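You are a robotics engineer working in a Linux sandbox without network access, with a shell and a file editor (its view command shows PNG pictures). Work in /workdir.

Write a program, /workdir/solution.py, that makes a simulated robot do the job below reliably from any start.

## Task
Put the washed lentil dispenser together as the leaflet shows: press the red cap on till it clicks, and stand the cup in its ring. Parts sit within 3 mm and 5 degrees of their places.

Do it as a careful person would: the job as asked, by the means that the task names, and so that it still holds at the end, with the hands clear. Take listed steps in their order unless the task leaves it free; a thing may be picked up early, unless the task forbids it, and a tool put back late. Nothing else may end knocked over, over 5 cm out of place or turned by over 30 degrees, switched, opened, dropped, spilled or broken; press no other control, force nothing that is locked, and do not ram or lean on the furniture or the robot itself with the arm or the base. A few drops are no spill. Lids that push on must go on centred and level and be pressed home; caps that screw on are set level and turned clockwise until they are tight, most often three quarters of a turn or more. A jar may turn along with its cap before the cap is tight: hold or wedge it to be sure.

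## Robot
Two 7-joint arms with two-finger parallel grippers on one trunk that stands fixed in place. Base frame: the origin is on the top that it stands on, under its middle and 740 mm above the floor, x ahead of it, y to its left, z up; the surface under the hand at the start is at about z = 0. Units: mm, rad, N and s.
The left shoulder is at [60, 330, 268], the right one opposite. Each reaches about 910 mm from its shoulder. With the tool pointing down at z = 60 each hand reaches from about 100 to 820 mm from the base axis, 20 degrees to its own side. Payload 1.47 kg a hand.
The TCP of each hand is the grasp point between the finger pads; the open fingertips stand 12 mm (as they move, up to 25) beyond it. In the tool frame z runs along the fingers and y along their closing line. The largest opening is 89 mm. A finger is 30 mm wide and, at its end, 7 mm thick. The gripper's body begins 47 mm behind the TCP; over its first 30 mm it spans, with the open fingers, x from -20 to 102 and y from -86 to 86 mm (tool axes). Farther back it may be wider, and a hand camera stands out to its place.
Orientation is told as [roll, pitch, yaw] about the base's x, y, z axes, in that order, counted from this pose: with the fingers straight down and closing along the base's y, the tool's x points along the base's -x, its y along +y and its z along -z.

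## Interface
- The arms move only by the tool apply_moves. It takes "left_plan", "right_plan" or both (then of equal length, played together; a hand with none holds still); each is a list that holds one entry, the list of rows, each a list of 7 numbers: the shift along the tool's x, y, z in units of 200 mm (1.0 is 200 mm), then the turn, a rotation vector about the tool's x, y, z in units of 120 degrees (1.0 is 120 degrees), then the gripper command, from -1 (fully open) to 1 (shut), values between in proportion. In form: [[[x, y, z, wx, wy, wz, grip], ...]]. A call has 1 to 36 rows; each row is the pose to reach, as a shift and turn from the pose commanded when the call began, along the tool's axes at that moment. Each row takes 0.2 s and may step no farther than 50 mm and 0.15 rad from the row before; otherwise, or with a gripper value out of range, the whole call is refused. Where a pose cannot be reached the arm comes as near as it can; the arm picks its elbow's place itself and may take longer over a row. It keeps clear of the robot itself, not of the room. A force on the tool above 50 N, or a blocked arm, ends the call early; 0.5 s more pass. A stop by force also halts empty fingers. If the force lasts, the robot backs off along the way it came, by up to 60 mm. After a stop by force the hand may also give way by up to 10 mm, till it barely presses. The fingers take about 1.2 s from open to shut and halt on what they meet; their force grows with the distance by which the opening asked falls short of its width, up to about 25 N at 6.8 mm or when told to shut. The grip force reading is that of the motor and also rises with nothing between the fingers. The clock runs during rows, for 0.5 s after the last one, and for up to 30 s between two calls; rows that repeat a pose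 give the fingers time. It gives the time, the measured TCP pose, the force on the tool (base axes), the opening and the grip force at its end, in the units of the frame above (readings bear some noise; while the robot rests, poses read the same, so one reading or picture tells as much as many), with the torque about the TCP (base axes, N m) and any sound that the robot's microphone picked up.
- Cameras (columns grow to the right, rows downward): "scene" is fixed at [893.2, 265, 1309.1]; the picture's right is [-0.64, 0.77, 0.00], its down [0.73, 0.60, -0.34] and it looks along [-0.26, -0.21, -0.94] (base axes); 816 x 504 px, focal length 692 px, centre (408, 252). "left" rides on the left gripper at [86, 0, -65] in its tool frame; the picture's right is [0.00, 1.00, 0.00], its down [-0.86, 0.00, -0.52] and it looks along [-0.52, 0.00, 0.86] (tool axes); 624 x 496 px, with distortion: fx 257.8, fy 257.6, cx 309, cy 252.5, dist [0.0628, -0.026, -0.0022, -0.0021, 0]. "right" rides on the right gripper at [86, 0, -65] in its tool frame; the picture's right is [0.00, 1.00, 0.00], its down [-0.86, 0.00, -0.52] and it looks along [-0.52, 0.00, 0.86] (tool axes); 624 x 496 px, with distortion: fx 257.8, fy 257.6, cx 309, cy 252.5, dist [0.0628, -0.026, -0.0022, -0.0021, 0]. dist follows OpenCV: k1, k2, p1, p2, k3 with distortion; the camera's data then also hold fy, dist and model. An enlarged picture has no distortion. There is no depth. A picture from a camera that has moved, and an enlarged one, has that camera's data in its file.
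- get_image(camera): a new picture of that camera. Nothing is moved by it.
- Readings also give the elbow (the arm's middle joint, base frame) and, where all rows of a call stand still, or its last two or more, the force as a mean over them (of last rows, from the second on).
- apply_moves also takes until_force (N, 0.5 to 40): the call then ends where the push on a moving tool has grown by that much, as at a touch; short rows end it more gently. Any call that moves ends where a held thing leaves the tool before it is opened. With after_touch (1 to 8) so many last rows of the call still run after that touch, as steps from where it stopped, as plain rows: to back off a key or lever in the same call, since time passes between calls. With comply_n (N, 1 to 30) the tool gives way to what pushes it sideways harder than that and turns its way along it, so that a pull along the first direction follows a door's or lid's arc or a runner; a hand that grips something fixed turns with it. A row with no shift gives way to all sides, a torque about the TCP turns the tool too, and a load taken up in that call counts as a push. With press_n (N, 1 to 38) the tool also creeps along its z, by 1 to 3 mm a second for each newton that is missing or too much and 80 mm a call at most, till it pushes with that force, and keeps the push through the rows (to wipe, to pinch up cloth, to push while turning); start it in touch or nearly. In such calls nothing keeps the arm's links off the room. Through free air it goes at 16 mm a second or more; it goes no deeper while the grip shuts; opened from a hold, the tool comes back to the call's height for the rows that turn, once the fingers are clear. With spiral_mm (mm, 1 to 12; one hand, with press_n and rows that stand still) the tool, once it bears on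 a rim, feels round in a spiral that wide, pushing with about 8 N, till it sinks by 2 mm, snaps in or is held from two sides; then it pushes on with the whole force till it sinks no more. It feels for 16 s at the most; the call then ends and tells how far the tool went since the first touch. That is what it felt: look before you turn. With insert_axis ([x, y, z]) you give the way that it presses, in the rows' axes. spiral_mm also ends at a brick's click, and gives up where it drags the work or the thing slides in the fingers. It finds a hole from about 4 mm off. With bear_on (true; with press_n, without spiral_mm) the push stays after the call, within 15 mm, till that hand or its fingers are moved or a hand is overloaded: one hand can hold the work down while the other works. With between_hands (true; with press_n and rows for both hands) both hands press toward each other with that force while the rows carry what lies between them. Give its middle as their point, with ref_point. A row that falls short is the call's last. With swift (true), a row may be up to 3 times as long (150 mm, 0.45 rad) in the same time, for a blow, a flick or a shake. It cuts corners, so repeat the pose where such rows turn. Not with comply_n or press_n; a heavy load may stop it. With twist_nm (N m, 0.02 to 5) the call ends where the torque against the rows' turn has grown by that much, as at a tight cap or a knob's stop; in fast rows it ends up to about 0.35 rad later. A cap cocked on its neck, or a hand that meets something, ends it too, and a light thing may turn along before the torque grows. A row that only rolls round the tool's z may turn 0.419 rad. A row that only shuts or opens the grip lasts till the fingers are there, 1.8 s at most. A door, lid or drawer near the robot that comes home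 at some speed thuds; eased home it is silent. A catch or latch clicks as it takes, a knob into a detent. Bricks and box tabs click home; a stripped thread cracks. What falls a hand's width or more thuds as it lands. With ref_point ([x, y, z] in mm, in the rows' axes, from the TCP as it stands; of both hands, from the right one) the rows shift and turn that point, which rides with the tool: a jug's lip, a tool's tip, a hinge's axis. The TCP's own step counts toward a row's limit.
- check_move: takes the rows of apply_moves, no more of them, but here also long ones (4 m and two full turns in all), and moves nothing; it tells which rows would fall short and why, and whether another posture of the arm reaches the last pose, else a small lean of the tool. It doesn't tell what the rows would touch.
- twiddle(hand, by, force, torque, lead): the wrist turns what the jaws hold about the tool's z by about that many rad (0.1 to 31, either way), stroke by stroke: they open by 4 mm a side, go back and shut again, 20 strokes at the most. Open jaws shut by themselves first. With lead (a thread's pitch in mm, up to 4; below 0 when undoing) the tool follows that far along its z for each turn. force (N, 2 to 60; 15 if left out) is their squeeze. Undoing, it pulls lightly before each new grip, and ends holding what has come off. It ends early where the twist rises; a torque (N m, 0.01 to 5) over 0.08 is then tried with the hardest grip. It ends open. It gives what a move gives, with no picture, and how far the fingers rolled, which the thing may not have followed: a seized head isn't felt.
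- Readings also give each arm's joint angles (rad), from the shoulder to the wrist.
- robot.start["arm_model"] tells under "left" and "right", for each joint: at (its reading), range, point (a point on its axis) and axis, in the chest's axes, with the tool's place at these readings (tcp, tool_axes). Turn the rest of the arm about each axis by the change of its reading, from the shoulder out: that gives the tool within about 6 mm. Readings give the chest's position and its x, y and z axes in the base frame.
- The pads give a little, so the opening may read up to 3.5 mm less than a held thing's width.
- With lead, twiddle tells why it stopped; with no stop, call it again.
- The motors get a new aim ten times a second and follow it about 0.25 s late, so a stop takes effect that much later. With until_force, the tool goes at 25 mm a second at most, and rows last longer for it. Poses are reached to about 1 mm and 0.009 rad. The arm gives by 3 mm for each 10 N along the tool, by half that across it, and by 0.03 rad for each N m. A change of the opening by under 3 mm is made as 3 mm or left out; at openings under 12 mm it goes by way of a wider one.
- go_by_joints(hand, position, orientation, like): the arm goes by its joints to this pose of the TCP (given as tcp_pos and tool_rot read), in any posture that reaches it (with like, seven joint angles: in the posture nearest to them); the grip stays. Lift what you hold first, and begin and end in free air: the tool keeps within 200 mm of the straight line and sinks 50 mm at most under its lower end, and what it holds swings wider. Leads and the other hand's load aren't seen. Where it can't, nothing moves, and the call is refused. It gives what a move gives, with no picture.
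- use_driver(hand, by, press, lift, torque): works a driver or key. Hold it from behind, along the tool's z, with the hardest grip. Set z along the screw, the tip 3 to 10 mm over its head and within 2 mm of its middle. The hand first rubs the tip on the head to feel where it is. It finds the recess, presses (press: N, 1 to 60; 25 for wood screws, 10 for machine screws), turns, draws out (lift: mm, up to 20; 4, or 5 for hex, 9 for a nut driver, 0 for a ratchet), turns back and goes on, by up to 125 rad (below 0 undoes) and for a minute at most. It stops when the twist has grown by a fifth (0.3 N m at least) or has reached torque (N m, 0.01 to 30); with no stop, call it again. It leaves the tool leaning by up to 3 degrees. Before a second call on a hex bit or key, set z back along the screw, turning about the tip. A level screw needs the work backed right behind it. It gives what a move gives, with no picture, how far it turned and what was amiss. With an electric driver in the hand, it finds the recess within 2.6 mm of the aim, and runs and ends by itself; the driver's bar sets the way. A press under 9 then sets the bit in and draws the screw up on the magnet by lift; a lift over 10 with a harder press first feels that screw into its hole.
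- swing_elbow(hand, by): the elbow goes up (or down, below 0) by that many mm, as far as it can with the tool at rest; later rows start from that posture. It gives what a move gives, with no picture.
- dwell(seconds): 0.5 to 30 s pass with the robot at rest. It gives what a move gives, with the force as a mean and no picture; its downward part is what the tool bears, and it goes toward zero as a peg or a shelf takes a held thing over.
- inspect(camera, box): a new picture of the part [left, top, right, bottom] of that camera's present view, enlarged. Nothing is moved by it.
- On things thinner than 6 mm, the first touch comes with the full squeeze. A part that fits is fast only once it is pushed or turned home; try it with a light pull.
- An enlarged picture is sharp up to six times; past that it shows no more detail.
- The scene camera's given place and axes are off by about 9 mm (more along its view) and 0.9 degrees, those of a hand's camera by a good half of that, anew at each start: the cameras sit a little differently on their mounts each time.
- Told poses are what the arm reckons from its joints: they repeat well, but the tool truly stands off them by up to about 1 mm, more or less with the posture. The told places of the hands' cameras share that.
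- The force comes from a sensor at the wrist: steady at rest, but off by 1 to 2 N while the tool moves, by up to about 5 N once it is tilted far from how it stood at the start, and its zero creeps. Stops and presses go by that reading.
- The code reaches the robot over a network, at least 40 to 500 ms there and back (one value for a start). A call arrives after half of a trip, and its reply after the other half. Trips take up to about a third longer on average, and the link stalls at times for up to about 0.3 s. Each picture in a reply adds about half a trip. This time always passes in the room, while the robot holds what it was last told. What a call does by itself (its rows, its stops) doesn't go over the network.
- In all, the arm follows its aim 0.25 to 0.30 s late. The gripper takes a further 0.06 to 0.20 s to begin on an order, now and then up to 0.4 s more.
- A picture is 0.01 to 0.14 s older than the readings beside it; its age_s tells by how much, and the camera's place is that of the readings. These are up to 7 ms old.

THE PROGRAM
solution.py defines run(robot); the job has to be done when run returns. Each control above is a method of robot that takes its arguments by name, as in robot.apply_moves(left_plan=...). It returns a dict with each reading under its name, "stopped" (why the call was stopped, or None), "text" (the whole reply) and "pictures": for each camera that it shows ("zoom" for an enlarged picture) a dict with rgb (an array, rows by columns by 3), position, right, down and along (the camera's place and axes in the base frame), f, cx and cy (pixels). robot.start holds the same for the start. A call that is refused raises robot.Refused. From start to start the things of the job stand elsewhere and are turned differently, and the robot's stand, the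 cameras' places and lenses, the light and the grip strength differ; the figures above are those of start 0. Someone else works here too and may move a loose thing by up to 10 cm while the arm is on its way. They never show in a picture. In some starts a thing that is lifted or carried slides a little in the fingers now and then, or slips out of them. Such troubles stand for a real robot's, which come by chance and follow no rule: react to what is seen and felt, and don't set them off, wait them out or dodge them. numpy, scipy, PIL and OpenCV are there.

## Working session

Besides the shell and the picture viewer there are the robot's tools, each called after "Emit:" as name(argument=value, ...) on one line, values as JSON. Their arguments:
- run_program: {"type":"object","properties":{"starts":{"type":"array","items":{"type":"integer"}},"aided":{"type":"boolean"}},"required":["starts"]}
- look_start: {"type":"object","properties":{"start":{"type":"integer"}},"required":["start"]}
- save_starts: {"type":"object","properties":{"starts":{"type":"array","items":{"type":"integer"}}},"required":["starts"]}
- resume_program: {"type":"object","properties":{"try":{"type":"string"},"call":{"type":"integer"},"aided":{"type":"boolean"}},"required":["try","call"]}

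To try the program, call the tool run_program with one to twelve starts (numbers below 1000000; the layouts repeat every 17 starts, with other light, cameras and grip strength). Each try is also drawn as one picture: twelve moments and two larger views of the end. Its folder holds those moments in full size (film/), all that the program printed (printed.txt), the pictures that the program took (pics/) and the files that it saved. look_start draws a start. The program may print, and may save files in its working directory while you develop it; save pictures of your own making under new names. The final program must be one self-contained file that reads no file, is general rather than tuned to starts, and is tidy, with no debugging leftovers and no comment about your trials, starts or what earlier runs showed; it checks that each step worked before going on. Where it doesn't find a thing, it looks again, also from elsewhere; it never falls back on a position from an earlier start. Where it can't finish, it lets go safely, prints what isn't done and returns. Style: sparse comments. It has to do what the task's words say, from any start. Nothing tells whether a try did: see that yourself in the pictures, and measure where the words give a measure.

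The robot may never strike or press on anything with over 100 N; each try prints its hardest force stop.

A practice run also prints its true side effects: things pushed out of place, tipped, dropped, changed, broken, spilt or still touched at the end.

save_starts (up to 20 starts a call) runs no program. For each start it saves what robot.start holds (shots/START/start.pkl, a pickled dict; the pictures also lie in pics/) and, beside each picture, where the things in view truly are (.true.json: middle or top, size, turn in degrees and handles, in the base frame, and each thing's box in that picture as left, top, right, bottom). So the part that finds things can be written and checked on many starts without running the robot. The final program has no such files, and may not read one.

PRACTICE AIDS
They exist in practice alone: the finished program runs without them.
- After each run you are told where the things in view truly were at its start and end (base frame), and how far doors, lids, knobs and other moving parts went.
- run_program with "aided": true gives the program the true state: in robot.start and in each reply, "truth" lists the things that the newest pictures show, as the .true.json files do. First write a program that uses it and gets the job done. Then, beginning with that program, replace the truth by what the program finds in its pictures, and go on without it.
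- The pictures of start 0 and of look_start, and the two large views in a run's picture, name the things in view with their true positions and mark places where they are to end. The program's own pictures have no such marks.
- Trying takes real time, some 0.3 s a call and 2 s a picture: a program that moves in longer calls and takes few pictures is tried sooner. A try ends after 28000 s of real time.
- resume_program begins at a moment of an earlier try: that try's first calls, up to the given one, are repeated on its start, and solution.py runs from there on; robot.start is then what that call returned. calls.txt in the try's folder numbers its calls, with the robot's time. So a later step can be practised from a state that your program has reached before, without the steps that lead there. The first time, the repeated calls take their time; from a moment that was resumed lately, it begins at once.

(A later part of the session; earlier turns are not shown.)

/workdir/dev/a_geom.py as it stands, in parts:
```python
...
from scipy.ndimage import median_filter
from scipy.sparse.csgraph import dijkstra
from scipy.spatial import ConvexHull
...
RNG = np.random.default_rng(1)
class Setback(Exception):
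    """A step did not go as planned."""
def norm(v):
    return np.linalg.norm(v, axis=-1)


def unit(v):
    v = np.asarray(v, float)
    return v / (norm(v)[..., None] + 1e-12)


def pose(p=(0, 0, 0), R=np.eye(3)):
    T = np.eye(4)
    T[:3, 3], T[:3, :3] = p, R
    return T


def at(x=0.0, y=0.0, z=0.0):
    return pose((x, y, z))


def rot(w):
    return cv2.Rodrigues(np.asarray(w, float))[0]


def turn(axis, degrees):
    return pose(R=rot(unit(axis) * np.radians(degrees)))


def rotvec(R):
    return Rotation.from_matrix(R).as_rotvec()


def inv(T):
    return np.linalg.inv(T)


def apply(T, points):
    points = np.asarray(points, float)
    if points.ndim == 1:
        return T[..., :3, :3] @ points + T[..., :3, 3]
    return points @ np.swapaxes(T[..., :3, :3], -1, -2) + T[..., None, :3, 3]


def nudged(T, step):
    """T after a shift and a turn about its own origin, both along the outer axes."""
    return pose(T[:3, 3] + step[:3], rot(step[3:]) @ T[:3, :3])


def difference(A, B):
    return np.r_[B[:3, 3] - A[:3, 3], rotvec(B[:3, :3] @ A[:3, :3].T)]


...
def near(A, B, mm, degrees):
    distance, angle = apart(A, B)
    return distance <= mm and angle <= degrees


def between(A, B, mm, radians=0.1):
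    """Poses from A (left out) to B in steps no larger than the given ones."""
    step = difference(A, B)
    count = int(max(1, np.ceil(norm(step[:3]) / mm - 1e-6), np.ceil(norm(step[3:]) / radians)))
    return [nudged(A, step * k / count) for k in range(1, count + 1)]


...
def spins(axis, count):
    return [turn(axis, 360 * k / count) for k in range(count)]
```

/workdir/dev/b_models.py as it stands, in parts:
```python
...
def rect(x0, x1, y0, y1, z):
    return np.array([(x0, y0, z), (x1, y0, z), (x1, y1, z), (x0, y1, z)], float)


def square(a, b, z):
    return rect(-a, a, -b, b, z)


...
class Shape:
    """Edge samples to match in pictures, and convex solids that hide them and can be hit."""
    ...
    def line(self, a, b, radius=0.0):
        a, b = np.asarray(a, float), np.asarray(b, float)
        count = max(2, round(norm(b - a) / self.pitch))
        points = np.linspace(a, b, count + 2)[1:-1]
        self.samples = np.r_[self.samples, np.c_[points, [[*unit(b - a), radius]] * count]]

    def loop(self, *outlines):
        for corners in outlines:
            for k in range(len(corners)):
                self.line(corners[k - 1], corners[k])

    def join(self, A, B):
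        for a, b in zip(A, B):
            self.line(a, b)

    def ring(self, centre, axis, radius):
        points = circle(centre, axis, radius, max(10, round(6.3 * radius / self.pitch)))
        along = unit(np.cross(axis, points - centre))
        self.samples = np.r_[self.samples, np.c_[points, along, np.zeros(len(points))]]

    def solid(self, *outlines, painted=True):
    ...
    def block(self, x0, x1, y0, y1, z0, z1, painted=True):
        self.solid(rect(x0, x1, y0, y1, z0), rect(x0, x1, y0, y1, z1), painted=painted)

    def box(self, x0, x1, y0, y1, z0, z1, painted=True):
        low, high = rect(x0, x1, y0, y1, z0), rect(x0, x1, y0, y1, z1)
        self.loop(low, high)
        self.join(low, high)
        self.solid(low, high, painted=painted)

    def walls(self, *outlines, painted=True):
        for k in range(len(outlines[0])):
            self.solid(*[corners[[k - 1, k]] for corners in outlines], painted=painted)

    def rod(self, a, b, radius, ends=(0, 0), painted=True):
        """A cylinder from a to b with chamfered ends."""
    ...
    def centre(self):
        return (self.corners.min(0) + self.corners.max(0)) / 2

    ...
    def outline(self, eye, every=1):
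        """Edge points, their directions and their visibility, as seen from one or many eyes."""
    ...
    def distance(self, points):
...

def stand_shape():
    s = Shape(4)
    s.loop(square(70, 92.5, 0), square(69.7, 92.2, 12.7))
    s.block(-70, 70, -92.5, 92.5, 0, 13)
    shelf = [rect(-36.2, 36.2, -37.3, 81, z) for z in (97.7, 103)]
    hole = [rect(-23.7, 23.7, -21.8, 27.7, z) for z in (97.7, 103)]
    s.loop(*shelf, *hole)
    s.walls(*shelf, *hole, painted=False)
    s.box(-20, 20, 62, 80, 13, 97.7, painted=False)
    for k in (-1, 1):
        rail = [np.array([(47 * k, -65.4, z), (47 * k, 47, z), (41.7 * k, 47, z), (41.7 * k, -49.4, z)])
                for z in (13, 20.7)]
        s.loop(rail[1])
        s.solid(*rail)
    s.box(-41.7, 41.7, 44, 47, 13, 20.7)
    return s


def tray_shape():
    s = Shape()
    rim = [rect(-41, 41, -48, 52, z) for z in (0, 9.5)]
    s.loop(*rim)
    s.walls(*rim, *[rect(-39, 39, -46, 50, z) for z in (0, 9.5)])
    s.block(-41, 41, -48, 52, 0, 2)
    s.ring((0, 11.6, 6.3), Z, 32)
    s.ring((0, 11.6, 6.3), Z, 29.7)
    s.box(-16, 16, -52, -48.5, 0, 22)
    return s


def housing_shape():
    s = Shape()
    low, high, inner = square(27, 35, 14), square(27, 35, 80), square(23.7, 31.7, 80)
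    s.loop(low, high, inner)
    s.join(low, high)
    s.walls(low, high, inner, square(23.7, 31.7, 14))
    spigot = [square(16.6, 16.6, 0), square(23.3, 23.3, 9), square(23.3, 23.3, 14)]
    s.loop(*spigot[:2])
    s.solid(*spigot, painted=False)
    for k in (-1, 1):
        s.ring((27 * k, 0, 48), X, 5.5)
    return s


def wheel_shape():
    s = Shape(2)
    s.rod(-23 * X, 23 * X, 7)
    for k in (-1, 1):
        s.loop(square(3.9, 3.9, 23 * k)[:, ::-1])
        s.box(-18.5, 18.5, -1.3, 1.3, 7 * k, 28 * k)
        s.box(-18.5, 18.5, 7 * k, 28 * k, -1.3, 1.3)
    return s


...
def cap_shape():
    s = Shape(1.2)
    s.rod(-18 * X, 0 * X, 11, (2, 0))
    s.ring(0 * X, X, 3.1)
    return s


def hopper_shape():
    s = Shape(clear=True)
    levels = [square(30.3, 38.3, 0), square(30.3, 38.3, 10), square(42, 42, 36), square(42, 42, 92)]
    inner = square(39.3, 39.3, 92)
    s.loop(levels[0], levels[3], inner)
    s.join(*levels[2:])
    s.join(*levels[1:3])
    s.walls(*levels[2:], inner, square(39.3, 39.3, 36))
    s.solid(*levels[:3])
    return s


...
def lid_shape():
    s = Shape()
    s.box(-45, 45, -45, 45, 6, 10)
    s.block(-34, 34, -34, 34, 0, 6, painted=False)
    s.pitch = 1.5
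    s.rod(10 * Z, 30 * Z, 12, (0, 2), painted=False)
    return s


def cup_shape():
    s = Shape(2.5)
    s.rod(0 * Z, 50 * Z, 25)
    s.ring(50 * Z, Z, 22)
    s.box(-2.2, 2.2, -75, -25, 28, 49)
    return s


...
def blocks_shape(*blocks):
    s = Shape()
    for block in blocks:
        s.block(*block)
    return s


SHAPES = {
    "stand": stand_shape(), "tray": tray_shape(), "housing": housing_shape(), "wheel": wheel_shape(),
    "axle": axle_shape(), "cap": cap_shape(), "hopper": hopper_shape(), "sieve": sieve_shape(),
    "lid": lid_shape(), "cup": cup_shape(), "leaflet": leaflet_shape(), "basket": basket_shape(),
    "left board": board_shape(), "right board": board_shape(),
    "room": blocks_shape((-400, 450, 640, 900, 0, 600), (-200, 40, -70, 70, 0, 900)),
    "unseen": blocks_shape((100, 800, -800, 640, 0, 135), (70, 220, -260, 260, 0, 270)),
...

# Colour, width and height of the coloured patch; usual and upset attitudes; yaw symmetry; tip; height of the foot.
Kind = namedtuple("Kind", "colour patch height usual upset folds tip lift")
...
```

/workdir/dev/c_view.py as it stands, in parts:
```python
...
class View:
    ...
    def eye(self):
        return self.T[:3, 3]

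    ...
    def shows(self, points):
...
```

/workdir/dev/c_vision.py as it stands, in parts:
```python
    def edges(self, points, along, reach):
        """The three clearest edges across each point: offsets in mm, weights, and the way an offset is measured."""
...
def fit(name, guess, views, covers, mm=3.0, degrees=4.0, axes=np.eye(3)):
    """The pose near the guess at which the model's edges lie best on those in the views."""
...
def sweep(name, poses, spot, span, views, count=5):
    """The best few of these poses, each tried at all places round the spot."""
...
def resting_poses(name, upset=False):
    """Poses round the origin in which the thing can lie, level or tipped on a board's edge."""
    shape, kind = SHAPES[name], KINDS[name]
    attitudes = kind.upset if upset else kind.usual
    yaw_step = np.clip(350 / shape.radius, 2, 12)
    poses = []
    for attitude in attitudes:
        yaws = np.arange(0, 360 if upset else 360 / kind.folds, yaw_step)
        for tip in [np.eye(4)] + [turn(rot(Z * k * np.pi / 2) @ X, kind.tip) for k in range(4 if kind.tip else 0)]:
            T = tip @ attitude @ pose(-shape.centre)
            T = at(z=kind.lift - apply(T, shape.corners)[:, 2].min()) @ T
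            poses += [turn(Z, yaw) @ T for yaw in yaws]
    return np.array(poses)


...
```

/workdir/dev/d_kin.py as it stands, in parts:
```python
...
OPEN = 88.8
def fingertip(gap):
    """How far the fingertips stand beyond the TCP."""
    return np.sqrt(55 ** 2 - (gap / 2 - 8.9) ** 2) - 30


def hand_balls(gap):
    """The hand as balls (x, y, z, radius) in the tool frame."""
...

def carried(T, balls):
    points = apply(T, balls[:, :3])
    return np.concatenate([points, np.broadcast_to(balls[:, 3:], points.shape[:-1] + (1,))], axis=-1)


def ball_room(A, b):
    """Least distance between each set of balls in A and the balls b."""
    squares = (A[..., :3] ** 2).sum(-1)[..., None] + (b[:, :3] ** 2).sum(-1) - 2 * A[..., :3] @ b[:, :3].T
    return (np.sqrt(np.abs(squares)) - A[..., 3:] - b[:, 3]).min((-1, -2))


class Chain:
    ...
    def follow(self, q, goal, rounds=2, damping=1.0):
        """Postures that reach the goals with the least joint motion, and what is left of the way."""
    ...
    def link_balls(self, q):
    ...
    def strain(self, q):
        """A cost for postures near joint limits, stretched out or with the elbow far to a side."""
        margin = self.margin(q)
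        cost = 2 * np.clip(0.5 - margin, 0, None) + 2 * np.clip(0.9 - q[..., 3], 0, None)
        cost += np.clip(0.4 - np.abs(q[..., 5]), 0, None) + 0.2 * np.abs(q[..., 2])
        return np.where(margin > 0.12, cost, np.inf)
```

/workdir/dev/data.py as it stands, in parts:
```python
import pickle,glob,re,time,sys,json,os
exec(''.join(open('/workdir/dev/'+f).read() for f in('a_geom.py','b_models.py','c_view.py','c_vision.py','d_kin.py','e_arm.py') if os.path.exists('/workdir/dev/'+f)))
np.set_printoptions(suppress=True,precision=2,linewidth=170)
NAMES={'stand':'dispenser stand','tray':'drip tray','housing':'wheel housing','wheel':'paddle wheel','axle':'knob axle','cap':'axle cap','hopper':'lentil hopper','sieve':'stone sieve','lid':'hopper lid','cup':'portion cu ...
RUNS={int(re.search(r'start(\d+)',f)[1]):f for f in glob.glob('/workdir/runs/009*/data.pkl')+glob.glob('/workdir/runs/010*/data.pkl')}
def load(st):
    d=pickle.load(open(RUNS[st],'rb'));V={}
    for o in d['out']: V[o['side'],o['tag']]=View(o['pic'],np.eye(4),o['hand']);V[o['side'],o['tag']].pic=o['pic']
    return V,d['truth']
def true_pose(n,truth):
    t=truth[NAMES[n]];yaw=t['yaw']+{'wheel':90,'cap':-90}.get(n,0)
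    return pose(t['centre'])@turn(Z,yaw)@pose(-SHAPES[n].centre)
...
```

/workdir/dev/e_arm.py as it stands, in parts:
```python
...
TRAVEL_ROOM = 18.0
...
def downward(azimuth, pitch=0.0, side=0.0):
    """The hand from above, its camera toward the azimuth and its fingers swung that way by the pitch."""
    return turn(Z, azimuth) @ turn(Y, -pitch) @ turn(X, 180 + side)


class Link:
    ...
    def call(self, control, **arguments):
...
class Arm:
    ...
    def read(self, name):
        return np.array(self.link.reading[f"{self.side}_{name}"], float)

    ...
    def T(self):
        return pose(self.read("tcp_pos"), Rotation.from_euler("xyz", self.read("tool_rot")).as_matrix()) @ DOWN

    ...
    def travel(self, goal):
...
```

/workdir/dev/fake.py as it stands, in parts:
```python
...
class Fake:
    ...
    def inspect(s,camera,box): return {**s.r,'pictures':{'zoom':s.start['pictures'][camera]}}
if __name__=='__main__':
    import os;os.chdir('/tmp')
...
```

View /workdir/view/m.png

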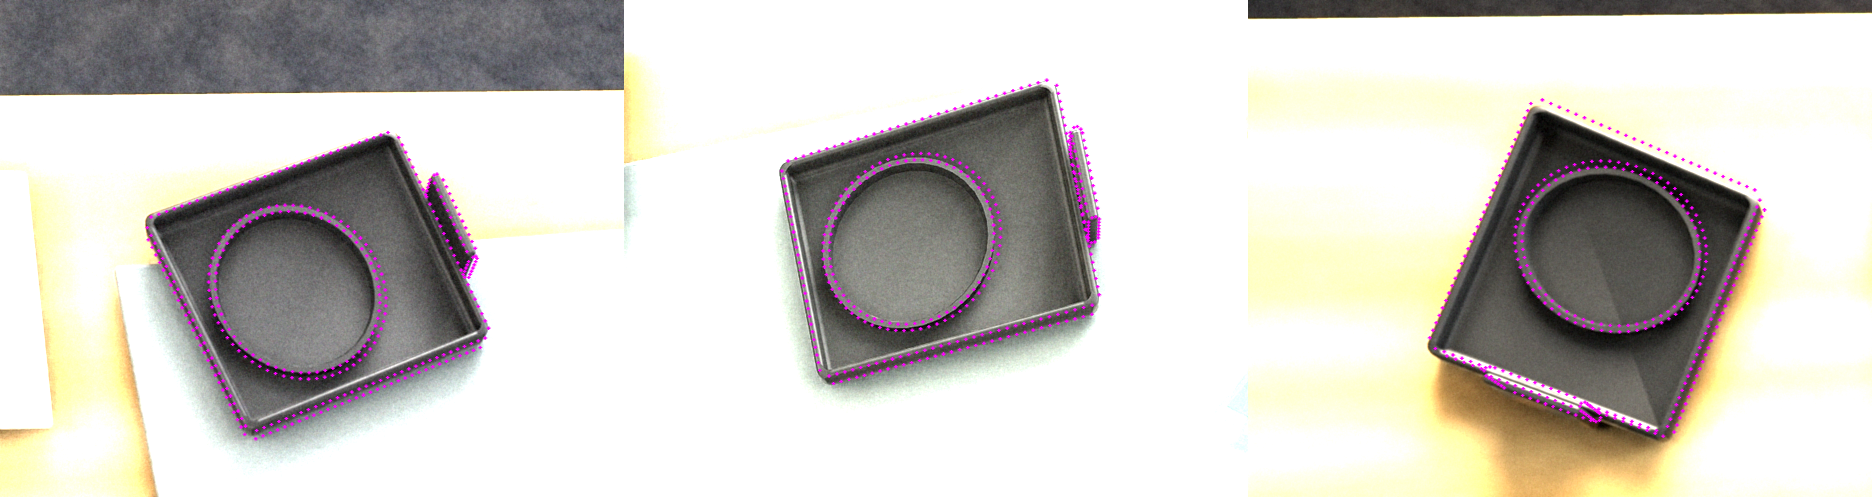

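```bash
cd /workdir/dev; cat > t_par.py <<'E'
from data import *
cal=pickle.load(open('cal.pkl','rb'))
def rodloop(s,c,r):
    for k in range(len(c)):
        a,b=c[k-1],c[k];d=unit(b-a)*2
        s.line(a+d,b-d,r);s.line(a+d,b-d,-r)
def tray(a=39.5,y0=-46.5,y1=50.5,h=8.5,r=1.5,zb=1.5,yr=11.3,ro=31.3,ri=28.8,zr=6.3,tx=15.7,t0=-51.8,t1=-48.7,tz=21.7):
    s=Shape();rodloop(s,rect(-a,a,y0,y1,h),r);rodloop(s,rect(-a,a,y0,y1,zb),r)
    s.walls(*[rect(-a-e,a+e,y0-e,y1+e,z) for e in(-r,r) for z in(zb,h)]);s.block(-a,a,y0,y1,0,2)
    s.ring((0,yr,zr),Z,ro);s.ring((0,yr,zr),Z,ri);s.box(-tx,tx,t0,t1,9,tz);return s
def stand(bx=70,by=92.5,zb=12.7,sx=36.2,s0=-37.3,s1=81,zs=103,z1=97.7,hx=23.7,h0=-21.8,h1=27.7,cx=20,c0=62,c1=80,ro=47,ri=41.7,r0=-65.4,r1=44,r2=47,zr=20.7,z0=0.5):
    s=Shape(4);s.loop(square(bx,by,z0),square(bx,by,zb));s.block(-bx,bx,-by,by,z0,zb)
    shelf=[rect(-sx,sx,s0,s1,z) for z in(z1,zs)];hole=[rect(-hx,hx,h0,h1,z) for z in(z1,zs)];s.loop(*shelf,*hole);s.walls(*shelf,*hole);s.box(-cx,cx,c0,c1,zb,z1)
    for k in(-1,1):
        rail=[np.array([(ro*k,r0,z),(ro*k,r2,z),(ri*k,r2,z),(ri*k,r0+16,z)]) for z in(zb,zr)];s.loop(rail[1]);s.solid(*rail)
    s.box(-ri,ri,r1,r2,zb,zr);return s
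def housing(a=27,b=35,ia=23.7,ib=31.7,z0=14,zh=48,rh=5.5):
    s=Shape();low,high,inner=square(a,b,z0),square(a,b,80),square(ia,ib,80);s.loop(low,high,inner);s.join(low,high);s.walls(low,high,inner,square(ia,ib,z0))
    for k in(-1,1): s.ring((a*k,0,zh),X,rh)
    return s
def hopper(ca=30.3,cb=38.3,z0=0,z1=10,z2=36,a=42,i=39.3,la=24,lb=32,zl=10):
    s=Shape(clear=True);L=[square(ca,cb,z0),square(ca,cb,z1),square(a,a,z2),square(a,a,92)];inner=square(i,i,92)
    s.loop(L[0],L[3],inner,square(la,lb,zl));s.join(*L[2:]);s.join(*L[1:3]);s.solid(*L);return s
def sieve(a=44,z1=18,i=35.2,o=37.5,z0=0,p=26.4,w=2,zb=3):
    s=Shape();fl,inner=[square(a,a,z) for z in(z1,21)],square(i,i,21);s.loop(*fl,inner,square(o,o,z0));s.walls(*fl,inner,square(i,i,z1));s.walls(*[square(q,q,z) for q in(i,o) for z in(z0,z1)])
    for x in np.linspace(-p,p,7):
        for k in(-1,1): s.line((x+w*k,-35,zb),(x+w*k,35,zb))
    return s
def lid(a=45,z0=6,z1=10,r=12,h=30,ch=2):
    s=Shape();s.box(-a,a,-a,a,z0,z1);s.pitch=1.5;s.rod(z1*Z,h*Z,r,(0,ch));return s
def cup(R=25,ri=22,t=2.2,L=75,z0=28,z1=49,zb=0):
    s=Shape(2.5);s.rod(zb*Z,50*Z,R);s.ring(50*Z,Z,ri);s.box(-t,t,-L,-R,z0,z1);return s
def wheel(l=23,r=7,q=3.9,w=18.5,t=1.3,R=28):
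    s=Shape(2);s.rod(-l*X,l*X,r)
    for k in(-1,1): s.loop(square(q,q,l*k)[:,::-1]);s.box(-w,w,-t,t,r*k,R*k);s.box(-w,w,r*k,R*k,-t,t)
    return s
def axle(k1=22,R=19,ch=2,q=3.6,x1=-50.5,x2=-55.4,x3=-66.4,pr=2.8,cr=5,cl=3):
    s=Shape(2);s.rod(0*X,k1*X,R,(ch,ch));s.rod(-cl*X,0*X,cr);sh=[square(a,a,x)[:,::-1] for a,x in((q,-cl),(q,x1),(2.4,x2))];s.join(*sh[:2]);s.join(*sh[1:]);s.solid(*sh);s.rod(x3*X,x2*X,pr,(1,0));return s
def cap(l=18,R=11,ch=2,rh=3.1):
    s=Shape(1.2);s.rod(-l*X,0*X,R,(ch,0));s.ring(0*X,X,rh);return s
import inspect
def refine(n,sets,rounds=5,locked=True):
    f=globals()[n];par={k:float(v.default) for k,v in inspect.signature(f).parameters.items()};keys=list(par);p0=np.array(list(par.values()));p=p0.copy()
    for it in range(rounds):
        S=SHAPES[n]=f(*p);Ss=[f(*(p+np.eye(len(p))[k]*1e-3)) for k in range(len(p))];H=np.eye(len(p))*3;g=(p0-p)*3;qs=[]
        for d in sets:
            m=fit(n,d['T'],d['views'],{},d['mm'],d['deg']);T=m.T;qs.append(m.quality);A=[];W=[];R=[];d['fit']=T
            for v in d['views']:
                e=apply(inv(T),v.eye);P,D,ok=S.outline(e);ok&=v.shows(apply(T,P));Pw=apply(T,P[ok]);off,w,ac=v.edges(Pw,D[ok]@T[:3,:3].T,2.5)
                li=w*np.exp(-.5*(off/[.9,.7,.5,.4,.4,.4][it])**2);sh=li/(li.sum(1,keepdims=True)+.15)*w
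                Jp=np.array([(((s.outline(e)[0][ok]-P[ok])@T[:3,:3].T)*ac).sum(1)/1e-3 if len(s.samples)==len(S.samples) else 0*ac[:,0] for s in Ss]).T
                A.append(np.c_[Jp,ac,np.cross(Pw-T[:3,3],ac)]);W.append(sh.sum(1));R.append((sh*off).sum(1))
            A,W,R=map(np.concatenate,(A,W,R));h=A.T@(A*W[:,None]);b=A.T@R;k=len(p)
            pr=np.diag(np.r_[np.ones(3)*d['mm'],np.radians(np.ones(3)*d['deg'])]**-2.);h[k:,k:]+=pr;b[k:]+=pr@difference(T,d['T'])
            K=h[:k,k:]@inv(h[k:,k:]);H+=h[:k,:k]-K@h[k:,:k];g+=b[:k]-K@b[k:]
        p=p+1.4*np.linalg.solve(H,g)
        if it in(0,rounds-1): print(n,'q %.2f'%np.mean(qs),'err',np.mean([difference(d['T'],d['fit'])*[1,1,1,57,57,57] for d in sets],0),np.std([difference(d['T'],d['fit'])*[1,1,1,57,57,57] for d in sets],0))
    print('   ',', '.join('%s=%.1f'%kv for kv in zip(keys,p)))
if __name__=='__main__':
    D={st:load(st) for st in RUNS}
    for st,(V,tr) in D.items():
        for (s,_),v in V.items(): v.T=v.told@cal[st,s]
    for n in sys.argv[1:]:
        sets=[]
        for st,(V,tr) in D.items():
            t=tr[NAMES[n]];T=true_pose(n,tr)
            if n=='stand': sets+=[dict(T=T,views=[V[s,'cal%d'%k] for k in range(4)],mm=3,deg=1) for s in('left','right')];continue
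            if t['tilt'] not in(0,90) or (n=='cup' and t['tilt']): continue
            side='left' if t['centre'][1]>0 else 'right';vs=[V[side,NAMES[n]+str(k)] for k in(0,1) if (side,NAMES[n]+str(k)) in V]
            if n in('wheel','axle'): T=max((fit(n,T@turn(X,a),vs,{},3,5) for a in(-30,-15,0,15,30,45)),key=lambda m:m.quality).T;print(st,'roll %.0f'%np.degrees(np.arctan2(T[2,1],T[2,2])),end=' ')
            if len(vs)==2: sets.append(dict(T=T,views=vs,mm=3,deg=(.3,.3,2) if n not in('wheel','axle','cap') else 2))
        refine(n,sets)
E
python t_par.py tray stand housing hopper sieve lid cup wheel axle cap
```

```text
tray q 0.38 err [-0.37  0.07  0.19  0.08  0.14 -0.05] [0.84 0.64 0.96 0.16 0.18 0.22]
tray q 0.48 err [-0.21  0.07 -0.05  0.09 -0.01 -0.05] [1.41 0.68 1.75 0.21 0.11 0.27]
    a=39.5, y0=-46.6, y1=50.5, h=10.0, r=0.8, zb=0.3, yr=11.5, ro=30.6, ri=28.3, zr=7.3, tx=15.6, t0=-51.7, t1=-48.8, tz=21.1
stand q 0.55 err [-0.16 -0.38 -0.77 -0.06  0.1  -0.02] [0.69 0.93 0.75 0.16 0.13 0.35]
stand q 0.58 err [-0.14 -0.39  0.42 -0.04  0.03 -0.03] [0.69 0.92 0.72 0.14 0.11 0.35]
    bx=69.9, by=92.4, zb=11.2, sx=36.0, s0=-37.4, s1=80.7, zs=102.0, z1=96.9, hx=23.7, h0=-22.1, h1=27.3, cx=19.4, c0=62.0, c1=80.4, ro=47.2, ri=41.8, r0=-66.3, r1=43.3, r2=46.7, zr=19.9, z0=5.0
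housing q 0.66 err [-0.17 -0.77  0.5  -0.06  0.03 -0.12] [0.75 0.98 0.79 0.09 0.13 0.29]
housing q 0.69 err [-0.14 -0.79  0.51 -0.08  0.03 -0.12] [0.74 0.97 0.8  0.08 0.13 0.28]
    a=27.0, b=35.1, ia=23.5, ib=31.6, z0=14.1, zh=48.4, rh=5.1
hopper q 0.36 err [-0.71 -0.74  0.08 -0.08  0.18 -0.11] [1.11 0.96 1.13 0.06 0.17 0.35]
hopper q 0.44 err [-0.85 -0.54  0.5  -0.08  0.24 -0.06] [1.08 0.87 1.32 0.06 0.13 0.33]
    ca=30.2, cb=38.7, z0=-0.3, z1=10.7, z2=37.1, a=41.8, i=39.2, la=23.4, lb=31.6, zl=10.7
sieve q 0.71 err [-0.79 -0.58 -0.91 -0.1   0.08  0.16] [0.76 0.84 0.94 0.13 0.08 0.26]
sieve q 0.70 err [-1.01 -0.65 -1.05 -0.    0.16  0.15] [1.03 0.94 0.91 0.22 0.11 0.27]
    a=44.1, z1=20.7, i=35.1, o=36.3, z0=-0.3, p=26.3, w=2.1, zb=3.2
lid q 0.46 err [-0.35 -0.35 -1.05 -0.12  0.26  0.01] [1.52 0.75 1.   0.12 0.16 0.29]
lid q 0.48 err [-0.5  -0.27 -0.31  0.23 -0.26  0.04] [1.4  0.91 1.17 0.34 0.26 0.31]
    a=45.2, z0=8.5, z1=8.5, r=12.0, h=28.7, ch=2.4
cup q 0.56 err [-0.56 -0.75 -0.05 -0.01 -0.03 -0.05] [1.1  0.71 1.3  0.07 0.08 0.38]
cup q 0.62 err [-0.59 -0.76 -0.08 -0.   -0.03 -0.14] [1.09 0.69 1.31 0.05 0.08 0.34]
    R=25.0, ri=21.8, t=2.3, L=74.7, z0=28.7, z1=49.0, zb=0.9
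0 roll 8 5 roll 7 13 roll 7 16 roll 7 7 roll 7 4 roll 7 10 roll 8 3 roll 7 12 roll 7 9 roll 7 8 roll 7 11 roll 7 1 roll 8 wheel q 0.53 err [ 0.02  0.   -0.01  0.03 -0.14 -0.02] [0.03 0.01 0.04 0.16 0.24 0.05]
wheel q 0.53 err [-0.01  0.    0.1   0.03 -0.15 -0.01] [0.05 0.01 0.05 0.23 0.26 0.06]
    l=23.1, r=6.7, q=3.8, w=18.5, t=1.2, R=28.0
0 roll -14 5 roll -11 13 roll -0 16 roll 0 7 roll 0 4 roll -0 10 roll 0 3 roll -14 12 roll -12 9 roll -0 8 roll -0 11 roll -0 1 roll 1 axle q 0.54 err [ 0.   -0.    0.   -0.01  0.05 -0.01] [0.01 0.   0.01 0.01 0.11 0.01]
axle q 0.55 err [-0.   -0.03  0.12 -0.13 -0.09  0.03] [0.02 0.02 0.06 0.1  0.31 0.12]
    k1=22.0, R=18.9, ch=2.0, q=3.6, x1=-50.2, x2=-55.2, x3=-66.7, pr=1.5, cr=4.8, cl=2.8
cap q 0.60 err [ 0.38 -0.82  0.5  -0.22 -0.   -0.44] [0.85 0.94 1.15 0.27 0.01 0.28]
cap q 0.61 err [ 0.38 -0.77  0.59 -0.11 -0.   -0.43] [0.85 0.94 1.13 0.27 0.01 0.3 ]
    l=18.0, R=10.9, ch=1.8, rh=2.8
```

```bash
cd /workdir/dev; python - <<'E'
s=open('b_models.py').read()
s=s.replace('''    def join(self, A, B):''','''    def rounded(self, corners, radius):
        for k, side in product(range(len(corners)), (-1, 1)):
            self.line(corners[k - 1], corners[k], side * radius)

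    def join(self, A, B):''')
a=s.index('def stand_shape');b=s.index('def housing_shape')
s=s[:a]+'''def stand_shape():
    s = Shape(4)
    s.rounded(square(66.5, 89, 3.5), 3.5)
    s.rounded(square(66.5, 89, 9.5), 3.5)
    s.solid(square(68, 90.5, 0), square(70, 92.5, 3.5), square(70, 92.5, 9.5), square(68, 90.5, 13))
    shelf = [rect(-36, 36, -37.4, 80.7, z) for z in (97.4, 102.6)]
    hole = [rect(-23.7, 23.7, -22, 27.4, z) for z in (97.4, 102.6)]
    s.loop(*shelf, *hole)
    s.walls(*shelf, *hole, painted=False)
    s.box(-19.5, 19.5, 62, 80.3, 13, 97.4, painted=False)
    for k in (-1, 1):
        rail = [np.array([(47 * k, -66, z), (47 * k, 46.8, z), (41.8 * k, 46.8, z), (41.8 * k, -50, z)])
                for z in (13, 20.5)]
        s.loop(rail[1])
        s.solid(*rail)
    s.box(-41.8, 41.8, 43.5, 46.8, 13, 20.5)
    return s


def tray_shape():
    s = Shape()
    s.rounded(rect(-39.5, 39.5, -46.6, 50.5, 9.7), 0.9)
    s.rounded(rect(-39.7, 39.7, -46.7, 50.7, 1), 0.9)
    s.walls(*[rect(-39.5 - e, 39.5 + e, -46.6 - e, 50.5 + e, z) for e in (-1, 1) for z in (0, 10)])
    s.block(-40.5, 40.5, -47.5, 51.5, 0, 2)
    s.ring((0, 11.5, 7), Z, 30.7)
    s.ring((0, 11.5, 7), Z, 28.3)
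    s.box(-15.7, 15.7, -51.7, -48.8, 9, 21.3)
    return s


'''+s[b:]
s=s.replace('square(23.7, 31.7, 80)','square(23.6, 31.6, 80)').replace("s.ring((27 * k, 0, 48), X, 5.5)","s.ring((27 * k, 0, 48.2), X, 5.3)")
s=s.replace('''    levels = [square(30.3, 38.3, 0), square(30.3, 38.3, 10), square(42, 42, 36), square(42, 42, 92)]
    inner = square(39.3, 39.3, 92)
    s.loop(levels[0], levels[3], inner)''','''    levels = [square(30.2, 38.5, 0), square(30.2, 38.5, 10.5), square(41.9, 41.9, 37), square(41.9, 41.9, 92)]
    inner = square(39.3, 39.3, 92)
    s.loop(levels[0], levels[3], inner, square(23.5, 31.6, 10.5))''').replace("square(39.3, 39.3, 36)","square(39.3, 39.3, 37)")
s=s.replace('''    s.box(-45, 45, -45, 45, 6, 10)
''','''    s.rounded(square(43.6, 43.6, 7.4), 1.4)
    s.rounded(square(43.6, 43.6, 8.6), 1.4)
    s.solid(square(44.3, 44.3, 6), square(45, 45, 8), square(44.3, 44.3, 10))
''')
s=s.replace("s.rod(-23 * X, 23 * X, 7)","s.rod(-23 * X, 23 * X, 6.9)").replace("s.ring(50 * Z, Z, 22)","s.ring(50 * Z, Z, 21.9)").replace("s.ring(0 * X, X, 3.1)","s.ring(0 * X, X, 3)")
a=s.index('# Colour, width')
s=s[:a]+'''# How a thing is searched for: its colour, the width and height of that patch, how far the patch may lie from its
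# middle, its usual and its upset attitudes, the yaws that look different, and its tilt on a board's edge.
Kind = namedtuple("Kind", "colour patch height span usual upset yaws tip")
LEVEL, OVER = np.eye(4), turn(X, 180)
KINDS = {
    "stand": Kind("green", 170, 13, 70, [LEVEL], [], 360, 0),
    "leaflet": Kind("white", 300, 130, 110, [turn(Z, 50)], [], 80, 0),
    "basket": Kind("green", 130, 60, 110, [LEVEL], [], 180, 0),
    "sieve": Kind("orange", 85, 22, 24, [LEVEL], [OVER], 180, 8),
    "wheel": Kind("orange", 45, 38, 15, [turn(X, a) for a in range(-30, 60, 15)], [turn(Y, 90)], 180, 0),
    "cup": Kind("blue", 55, 35, 42, [LEVEL], [turn(Y, 90), turn(Y, -90), turn(X, -90), turn(X, 40), OVER], 360, 15),
    "cap": Kind("red", 20, 18, 10, [LEVEL], [turn(Y, 90), turn(Y, -90)], 360, 0),
    "tray": Kind("black", 90, 14, 26, [LEVEL], [turn(X, 186)], 360, 6),
    "lid": Kind("white", 90, 15, 30, [LEVEL], [turn(X, 155), turn(X + Y, 160)], 90, 8),
    "housing": Kind("white", 75, 70, 42, [LEVEL], [turn(X, 90), turn(Y, 90), OVER], 180, 8),
    "axle": Kind("black", 30, 30, 44, [LEVEL, turn(Y, -14)], [turn(Y, 90)], 360, 0),
    "hopper": Kind("clear", 85, 55, 40, [LEVEL], [turn(X, 90), turn(Y, 90), OVER], 180, 11),
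    "left board": Kind("grey", 270, 9, 70, [LEVEL], [], 180, 0),
    "right board": Kind("grey", 270, 9, 70, [LEVEL], [], 180, 0),
}

# Each part, in the leaflet's order: what it sits on, where, and the turns that leave it the same.
Seat = namedtuple("Seat", "mate T turns")
SEATS = {
    "tray": Seat("stand", at(0, -8.5, 13), [LEVEL]),
    "housing": Seat("stand", at(0, 2.7, 89), spins(Z, 2)),
    "wheel": Seat("housing", at(z=48), [a @ b for a, b in product(spins(X, 4), spins(Z, 2))]),
    "axle": Seat("housing", at(27.3, 0, 48), spins(X, 4)),
    "cap": Seat("housing", at(-28, 0, 48), spins(X, 24)),
    "hopper": Seat("housing", at(z=70), spins(Z, 2)),
    "sieve": Seat("hopper", at(z=74), spins(Z, 2)),
    "lid": Seat("sieve", at(z=15), spins(Z, 4)),
    "cup": Seat("tray", at(0, 11.5, 2), [LEVEL]),
}

# Ways in: the part's offsets from its seat, ending where it is lined up and about to enter.
WAYS_IN = {
    "tray": [[(0, -run, 55), (0, -run, 12)] for run in (110, 70, 35)],
    "housing": [[(0, 0, 65), (0, 0, 20)]],
    "wheel": [[(0, 0, 95), (0, 0, 63)]],
    "axle": [[(76, 0, 60), (76, 0, 0)]],
    "cap": [[(-22, 0, 60), (-22, 0, 0)]],
    "hopper": [[(0, 0, 55), (0, 0, 16)]],
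    "sieve": [[(0, 0, 65), (0, 0, 25)]],
    "lid": [[(0, 0, 60), (0, 0, 14)]],
    "cup": [[(x, y, 70), (x, y, 15), (0, 0, 15)] for x, y in ((90, 0), (-90, 0), (75, -35), (-75, -35))],
}
'''
s=s.replace('''    "room": blocks''','''    "wheel rest": blocks_shape((19, 24, -13, 13, -31, 0), (-24, -19, -13, 13, -31, 0)),
    "axle rest": blocks_shape((2, 20, -22, 22, -19, -11), (-45, -35, -9, 9, -19, 2)),
    "cap rest": blocks_shape((-17, -1, -16.5, 16.5, -11, -3.3)),
    "room": blocks''')
open('b_models.py','w').write(s)
s=open('c_vision.py').read()
s=s.replace("360 if upset else 360 / kind.folds","360 if upset else kind.yaws").replace("kind.lift - apply","5 * (name in SEATS) - apply")
s+='''

def best_match(name, spot, span, views, covers, upset=False):
    """The best pose of the thing round the spot, whichever way it is turned."""
    loose = name in SEATS
    slack = (max(4, SHAPES[name].radius / 15), 6) if loose else ((8, 8, 3), (0.3, 0.3, 2))
    found = sweep(name, resting_poses(name, upset), spot, span, views)
    return max((fit(name, T, views, covers, *slack) for T in found), key=lambda match: match.quality)


def mount_correction(views, matches):
    """The camera's offset from its told place, such that all views put the thing in the same place."""
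    posture_noise = np.diag([0.1] * 3 + [2e-6] * 3)
    roots = [np.linalg.cholesky(inv(inv(m.information + 1e-3 * np.eye(6)) + posture_noise)).T for m in matches]
    seen = [inv(view.T) @ match.T for view, match in zip(views, matches)]

    def misses(x):
        correction, T = nudged(LEVEL, x[:6]), nudged(matches[0].T, x[6:])
        rows = [root @ difference(view.told @ correction @ S, T) for view, S, root in zip(views, seen, roots)]
        return np.concatenate(rows + [x[:6] / (4, 4, 8, 0.01, 0.01, 0.01)])

    x = least_squares(misses, np.zeros(12), x_scale=[1, 1, 1, 0.003, 0.003, 0.003] * 2).x
    return nudged(LEVEL, x[:6]), nudged(matches[0].T, x[6:])
'''
open('c_vision.py','w').write(s)
s=open('d_kin.py').read()
s=s.replace('''def carried(T, balls):
    points = apply(T, balls[:, :3])
    return np.concatenate([points, np.broadcast_to(balls[:, 3:], points.shape[:-1] + (1,))], axis=-1)
''','''def load_balls(name, T):
    samples = SHAPES[name].samples
    samples = samples[samples[:, 6] == 0]
    points = np.r_[samples[::len(samples) // 40, :3], SHAPES[name].corners[::len(SHAPES[name].corners) // 20 + 1]]
    return carried(T, np.c_[points, np.zeros(len(points))])


def carried(T, balls):
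    points = apply(T, balls[..., :3])
    return np.concatenate([points, np.broadcast_to(balls[..., 3:], points.shape[:-1] + (1,))], axis=-1)
''')
open('d_kin.py','w').write(s)
E
sed -i 's/^from scipy.sparse.csgraph/from scipy.optimize import least_squares\nfrom scipy.sparse.csgraph/' a_geom.py
cat > d_grips.py <<'E'


# ---------------------------------------------------------------- grips

Grip = namedtuple("Grip", "T width opening cost")
BACK_OFF = at(z=-85)


def pinches(name, centre, closing, approach, width, reaches, leans, slides=(0,), play=18, cost=0.0):
    """Grips round one closing line: the deepest one for each lean and slide that clears the part itself."""
    found, opening = [], min(width + play, OPEN)
    balls = np.concatenate([hand_balls(width + 3)] + [hand_balls(opening) - (0, 0, back, 0) for back in (0, 12, 30)])
    for lean, slide, flip in product(leans, slides, (1, -1)):
        z = rot(closing * np.radians(lean)) @ approach
        x = np.cross(closing, z)
        for k, reach in enumerate(reaches):
            T = pose(centre + x * slide + z * (reach - fingertip(width)), np.array([flip * x, flip * closing, z]).T)
            if (SHAPES[name].distance(apply(T, balls[:, :3])) > balls[:, 3] + 0.8).all():
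                found.append(Grip(T, width, opening, cost + 0.25 * k + abs(lean) / 60 + abs(slide) / 40))
                break
    return found


def all_grips():
    def across(axis, degrees):
        return rot(axis * np.radians(degrees))

    leans, all_round = range(-30, 31, 10), range(-180, 180, 22)
    grips = {
        "tray": pinches("tray", (0, -50.2, 16), X, -Z, 31.5, (4.5, 2), (-10, 0, 10, 20, 30), (-7, 0)),
        "housing": pinches("housing", (0, 0, 68), X, -Z, 54, (12,), leans)
        + pinches("housing", (0, 0, 68), Y, -Z, 70, (12,), leans, cost=0.3),
        "wheel": pinches("wheel", (0, 0, 21), Y, -Z, 2.6, (9, 6), (0, -8, 8), play=14)
        + pinches("wheel", (0, 0, 19), Y, -Z, 2.6, (6, 3), (-90, -65, -45, 45, 65, 90), play=14, cost=1)
        + pinches("wheel", (0, 0, 0), X, -Z, 46, (7,), (0, 22, 45, 68), cost=2),
        "axle": [],
        "cap": pinches("cap", (-9, 0, 0), Y, -Z, 22, (2.3,), (0,), (7.5,), play=14, cost=0.6)
        + pinches("cap", (-10, 0, 0), Y, -Z, 22, (7,), (0, -10, -20), (7, 9), play=14)
        + pinches("cap", (-9, 0, 0), Y, -Z, 22, (5,), all_round, play=14, cost=2)
        + pinches("cap", (-9, 0, 0), X, -Z, 18, (6,), (0,), play=14, cost=0.5),
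        "hopper": pinches("hopper", (40.6, 0, 80), X, -Z, 2.7, (12, 8), range(-60, 61, 15))
        + pinches("hopper", (0, 40.6, 80), Y, -Z, 2.7, (12, 8), range(-60, 61, 15)),
        "sieve": pinches("sieve", (39.6, 0, 16), X, -Z, 8.8, (6, 3), leans, play=14)
        + pinches("sieve", (0, 39.6, 16), Y, -Z, 8.8, (6, 3), leans, play=14),
        "lid": [],
        "cup": pinches("cup", (0, -60, 39), X, -Z, 4.5, (9,), range(-30, 76, 15)),
    }
    for closing, width in ((X, 54), (Y, 70)):
        grips["housing"] += pinches("housing", (0, 0, 47), closing, -Z, width, (8, 0, -8), all_round, cost=1.5)
    for roll in range(-30, 46, 15):
        R = across(X, roll)
        grips["axle"] += pinches("axle", (11, 0, 0), R @ Y, -R @ Z, 38, (8, 5), (0,), (-6,), cost=abs(roll) / 60)
        grips["axle"] += pinches("axle", (11, 0, 0), R @ Y, -R @ Z, 38, (5,), (-10, 10, 20, 30), (-7, -10), cost=0.3)
        grips["axle"] += pinches("axle", (11, 0, 0), R @ Y, -R @ Z, 38, (6,), (60, 90, -45), cost=1.5)
        grips["lid"] += pinches("lid", (0, 0, 21), across(Z, roll) @ X, -Z, 24, (8, 5, 2), leans)
    for yaw in range(0, 180, 30):
        for height in (34, 14):
            grips["cup"] += pinches("cup", (0, 0, height), across(Z, yaw) @ X, -Z, 50, (8,), all_round, cost=0.8)
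    return grips
E
cat > e_arm2.py <<'E'

    def assess(self, paths, hands, skip):
        """A cost and the postures for each path of straight tool moves; the cost is infinite where it can't be done."""
        costs, postures = np.full(len(paths), np.inf), np.zeros((*paths.shape[:2], 7))
        live = np.flatnonzero((paths[:, :, 2, 2] < -0.25).all(1)
                              & (norm(apply(paths, -150 * Z) - self.chain.shoulder) < 790).all(1))
        if not len(live):
            return costs, postures
        dense = np.concatenate(np.linspace(paths[live, :-1], paths[live, 1:], 4), axis=1)
        room = self.world.room(carried(dense, hands[live, None]), skip).min(1)
        live, room = live[room > 0.6], room[room > 0.6]
        if not len(live):
            return costs, postures
        q, track, cost = self.chain.postures(paths[live, 0]), [], 0
        for k in range(paths.shape[1]):
            q, miss = self.chain.follow(q, paths[live, k, None], 4)
            links = self.chain.link_balls(q)
            free = np.minimum(self.world.room(links), ball_room(links, self.other.parked))
            swing = np.abs(q - track[-1]).max(-1) if track else 0 * miss
            possible = (miss < 0.3) & (free > 10) & (swing < 0.9)
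            cost = np.maximum(cost, np.where(possible, self.chain.strain(q) + 10 / free.clip(1, 50), np.inf))
            track.append(q)
        costs[live] = cost.min(1) + 1.5 / room.clip(1, 10) + 1.5 * (1 + paths[live, 0, 2, 2])
        postures[live] = np.stack(track, 2)[np.arange(len(live)), cost.argmin(1)]
        return costs, postures

    def rows(self, poses):
        grip = 1 - 2 * self.opening / OPEN
        local = inv(self.T) @ np.array(poses)
        turns = rotvec(local[:, :3, :3]) / np.radians(120)
        return [np.c_[local[:, :3, 3] / 200, turns, np.full(len(local), grip)].tolist()]

    def play(self, poses, **options):
        return self.link.call("apply_moves", **{f"{self.side}_plan": self.rows(poses)}, **options)["stopped"]

    def move(self, goal, step=30.0, **options):
        """A straight move; tells why it stopped, if it did."""
        while True:
            poses = between(self.T, goal, step)
            stopped = self.play(poses[:36], **options)
            if stopped or len(poses) <= 36:
                return stopped

    def glide(self, goal, step=30.0, **options):
        stopped = self.move(goal, step, **options)
        if stopped or not near(self.T, goal, 5, 2):
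            raise Setback(f"the {self.side} hand fell short: {stopped}")

    def settle(self, goal):
        for _ in range(3):
            if not near(self.T, goal, 0.2, 0.15):
                self.glide(goal, 10)

    def grip(self, opening):
        if opening != self.opening:
            self.opening = opening
            self.play([self.T])

    def rest(self):
        self.link.call("dwell", seconds=0.5)

    def rise(self):
        """Goes straight up until there is room to travel."""
        for _ in range(4):
            goal = at(z=35) @ self.T
            if self.room(self.q[None])[0] > TRAVEL_ROOM or self.chain.follow(self.q, goal, 4)[1] > 1:
                return
            self.move(goal)
E
cat > f_plan.py <<'E'


# ---------------------------------------------------------------- choosing grips and ways

Way = namedtuple("Way", "cost arm grip tools postures turn offsets")
LIFT = at(z=70)


def cheapest(ways):
    return min(ways, key=lambda way: way.cost, default=None)


def closing_hand(grip):
    return np.r_[hand_balls(grip.opening), hand_balls(grip.width + 1)[:32], hand_balls(grip.width + 1)[38:70]]


def rate(arm, options, skip):
    """The possible ones among options of a grip, tool poses, a turn of the part, its offsets and a cost."""
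    if not options:
        return []
    hands = {id(option[0]): option[0] for option in options}
    hands = {key: closing_hand(grip) for key, grip in hands.items()}
    paths = np.array([option[1] for option in options])
    costs, postures = arm.assess(paths, np.array([hands[id(option[0])] for option in options]), skip)
    return [Way(cost + extra, arm, grip, path, q, S, offsets)
            for (grip, _, S, offsets, extra), cost, path, q in zip(options, costs, paths, postures) if cost < np.inf]


def ways_to_take(arm, name, places, grips):
    """Ways to come down on the part at each of these places and lift it; backward, they set it down."""
    options = []
    for T, grip, S in product(places, grips, SEATS[name].turns):
        G = T @ S @ grip.T
        if G[2, 2] < -0.25:
            options.append((grip, [G @ BACK_OFF, G, LIFT @ G], T @ S, None, grip.cost))
    return rate(arm, options, [name])


def ways_to_fit(arm, name, seat, grips, fitted):
    """Ways to bring the part to its seat and draw the hand back."""
    options = []
    for k, offsets in enumerate(WAYS_IN[name]):
        stops = np.array([seat @ pose(offset) for offset in [*offsets, (0, 0, 0)]])
        swept = load_balls(name, np.concatenate(np.linspace(stops[:-1], stops[1:], 5)))
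        if arm.world.room(swept, [name, "stand", "left board", "right board", *fitted]).min() > 4:
            for grip, S in product(grips, SEATS[name].turns):
                tools = stops @ S @ grip.T
                if tools[0, 2, 2] < -0.25:
                    extra = 1.5 * k if name == "tray" else 0.1 * k
                    options.append((grip, [*tools, tools[-1] @ BACK_OFF], S, offsets, extra))
    return rate(arm, options, [name])


def finger_on(seat, orientation):
    """The tool pose of that orientation whose shut fingertips touch the middle of a face toward the seat's +x."""
    corners = np.array(list(product((-14, 14), (-6.5, 6.5), [fingertip(0) - 1])))
    depth = apply(orientation, corners)[:, 0]
    touching = corners[depth < depth.min() + 2].mean(0)
    return seat @ at(apply(orientation, touching)[0] - depth.min() + 1, 0, 0) @ orientation @ pose(-touching)


def ways_to_back(arm, face):
    """Ways to set the shut fingers behind the knob's face."""
    options, shut = [], Grip(None, 0, 0, 0)
    for lean, side, roll in product((12, 25, 40, 55), range(-60, 61, 20), range(0, 360, 90)):
        orientation = turn(X, side) @ turn(Y, lean) @ downward(roll)
        tools = [finger_on(face @ at(*offset), orientation) for offset in ((30, 0, 55), (18, 0, 0), (0, 0, 0))]
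        options.append((shut, tools, orientation, None, 0.3 * (roll == 180)))
    return rate(arm, options, ["axle", "cap"])


def with_backing(way, backings):
    """The cheapest backing way that keeps clear of this way's arm, and the cost of the two."""
    def body(one, k):
        return np.r_[carried(one.tools[k], hand_balls(one.grip.opening)), one.arm.chain.link_balls(one.postures[k])]

    if not backings:
        return np.inf, None
    own = np.concatenate([body(way, k)[::1 if k == 2 else 2] for k in range(len(way.tools))])
    room = ball_room(np.array([np.r_[body(backing, 0), body(backing, 2)] for backing in backings]), own)
    costs = np.where(room > 6, np.array([backing.cost for backing in backings]) + 25 / room.clip(1, 40), np.inf)
    return way.cost + costs.min(), backings[costs.argmin()]


def free_places(world, name, count=160):
    """Level places, on a board or on the bare table, where the part could be set down with room round it."""
    shape, places = SHAPES[name], []
    foot = -shape.corners[:, 2].min()
    attitude = {"wheel": at(z=20.7) @ turn(X, 45), "axle": at(z=18.5) @ turn(Y, -13.5)}.get(name, at(z=foot))
    boards = [other for other in world.places if "board" in other]
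    for _ in range(4000):
        spot = np.array([RNG.uniform(360, 610), RNG.uniform(-400, 400), 5])
        inside = min([SHAPES[board].distance(apply(inv(world.places[board]), np.r_[spot[:2], 0] + 4.5 * Z))
                      for board in boards], default=np.inf)
        edge = min([np.abs(np.abs(apply(inv(world.places[board]), spot)[:2]) - (135, 140)).min() if inside < 0
                    else inside for board in boards], default=np.inf)
        room = world.room(np.array([[*spot[:2], 40, 0], [*spot[:2], 14, 0]]) + 1000 * 0, [name, *boards], floor=False)
        if edge > shape.radius * 0.8 + 15 and room > shape.radius + 25:
            T = at(*spot[:2], 9 * (inside < 0)) @ turn(Z, RNG.uniform(0, 360))
            places.append(T @ at(*-shape.centre[:2]) @ attitude)
            if len(places) == count:
                break
    return places
E
```

```text
(no output)
```

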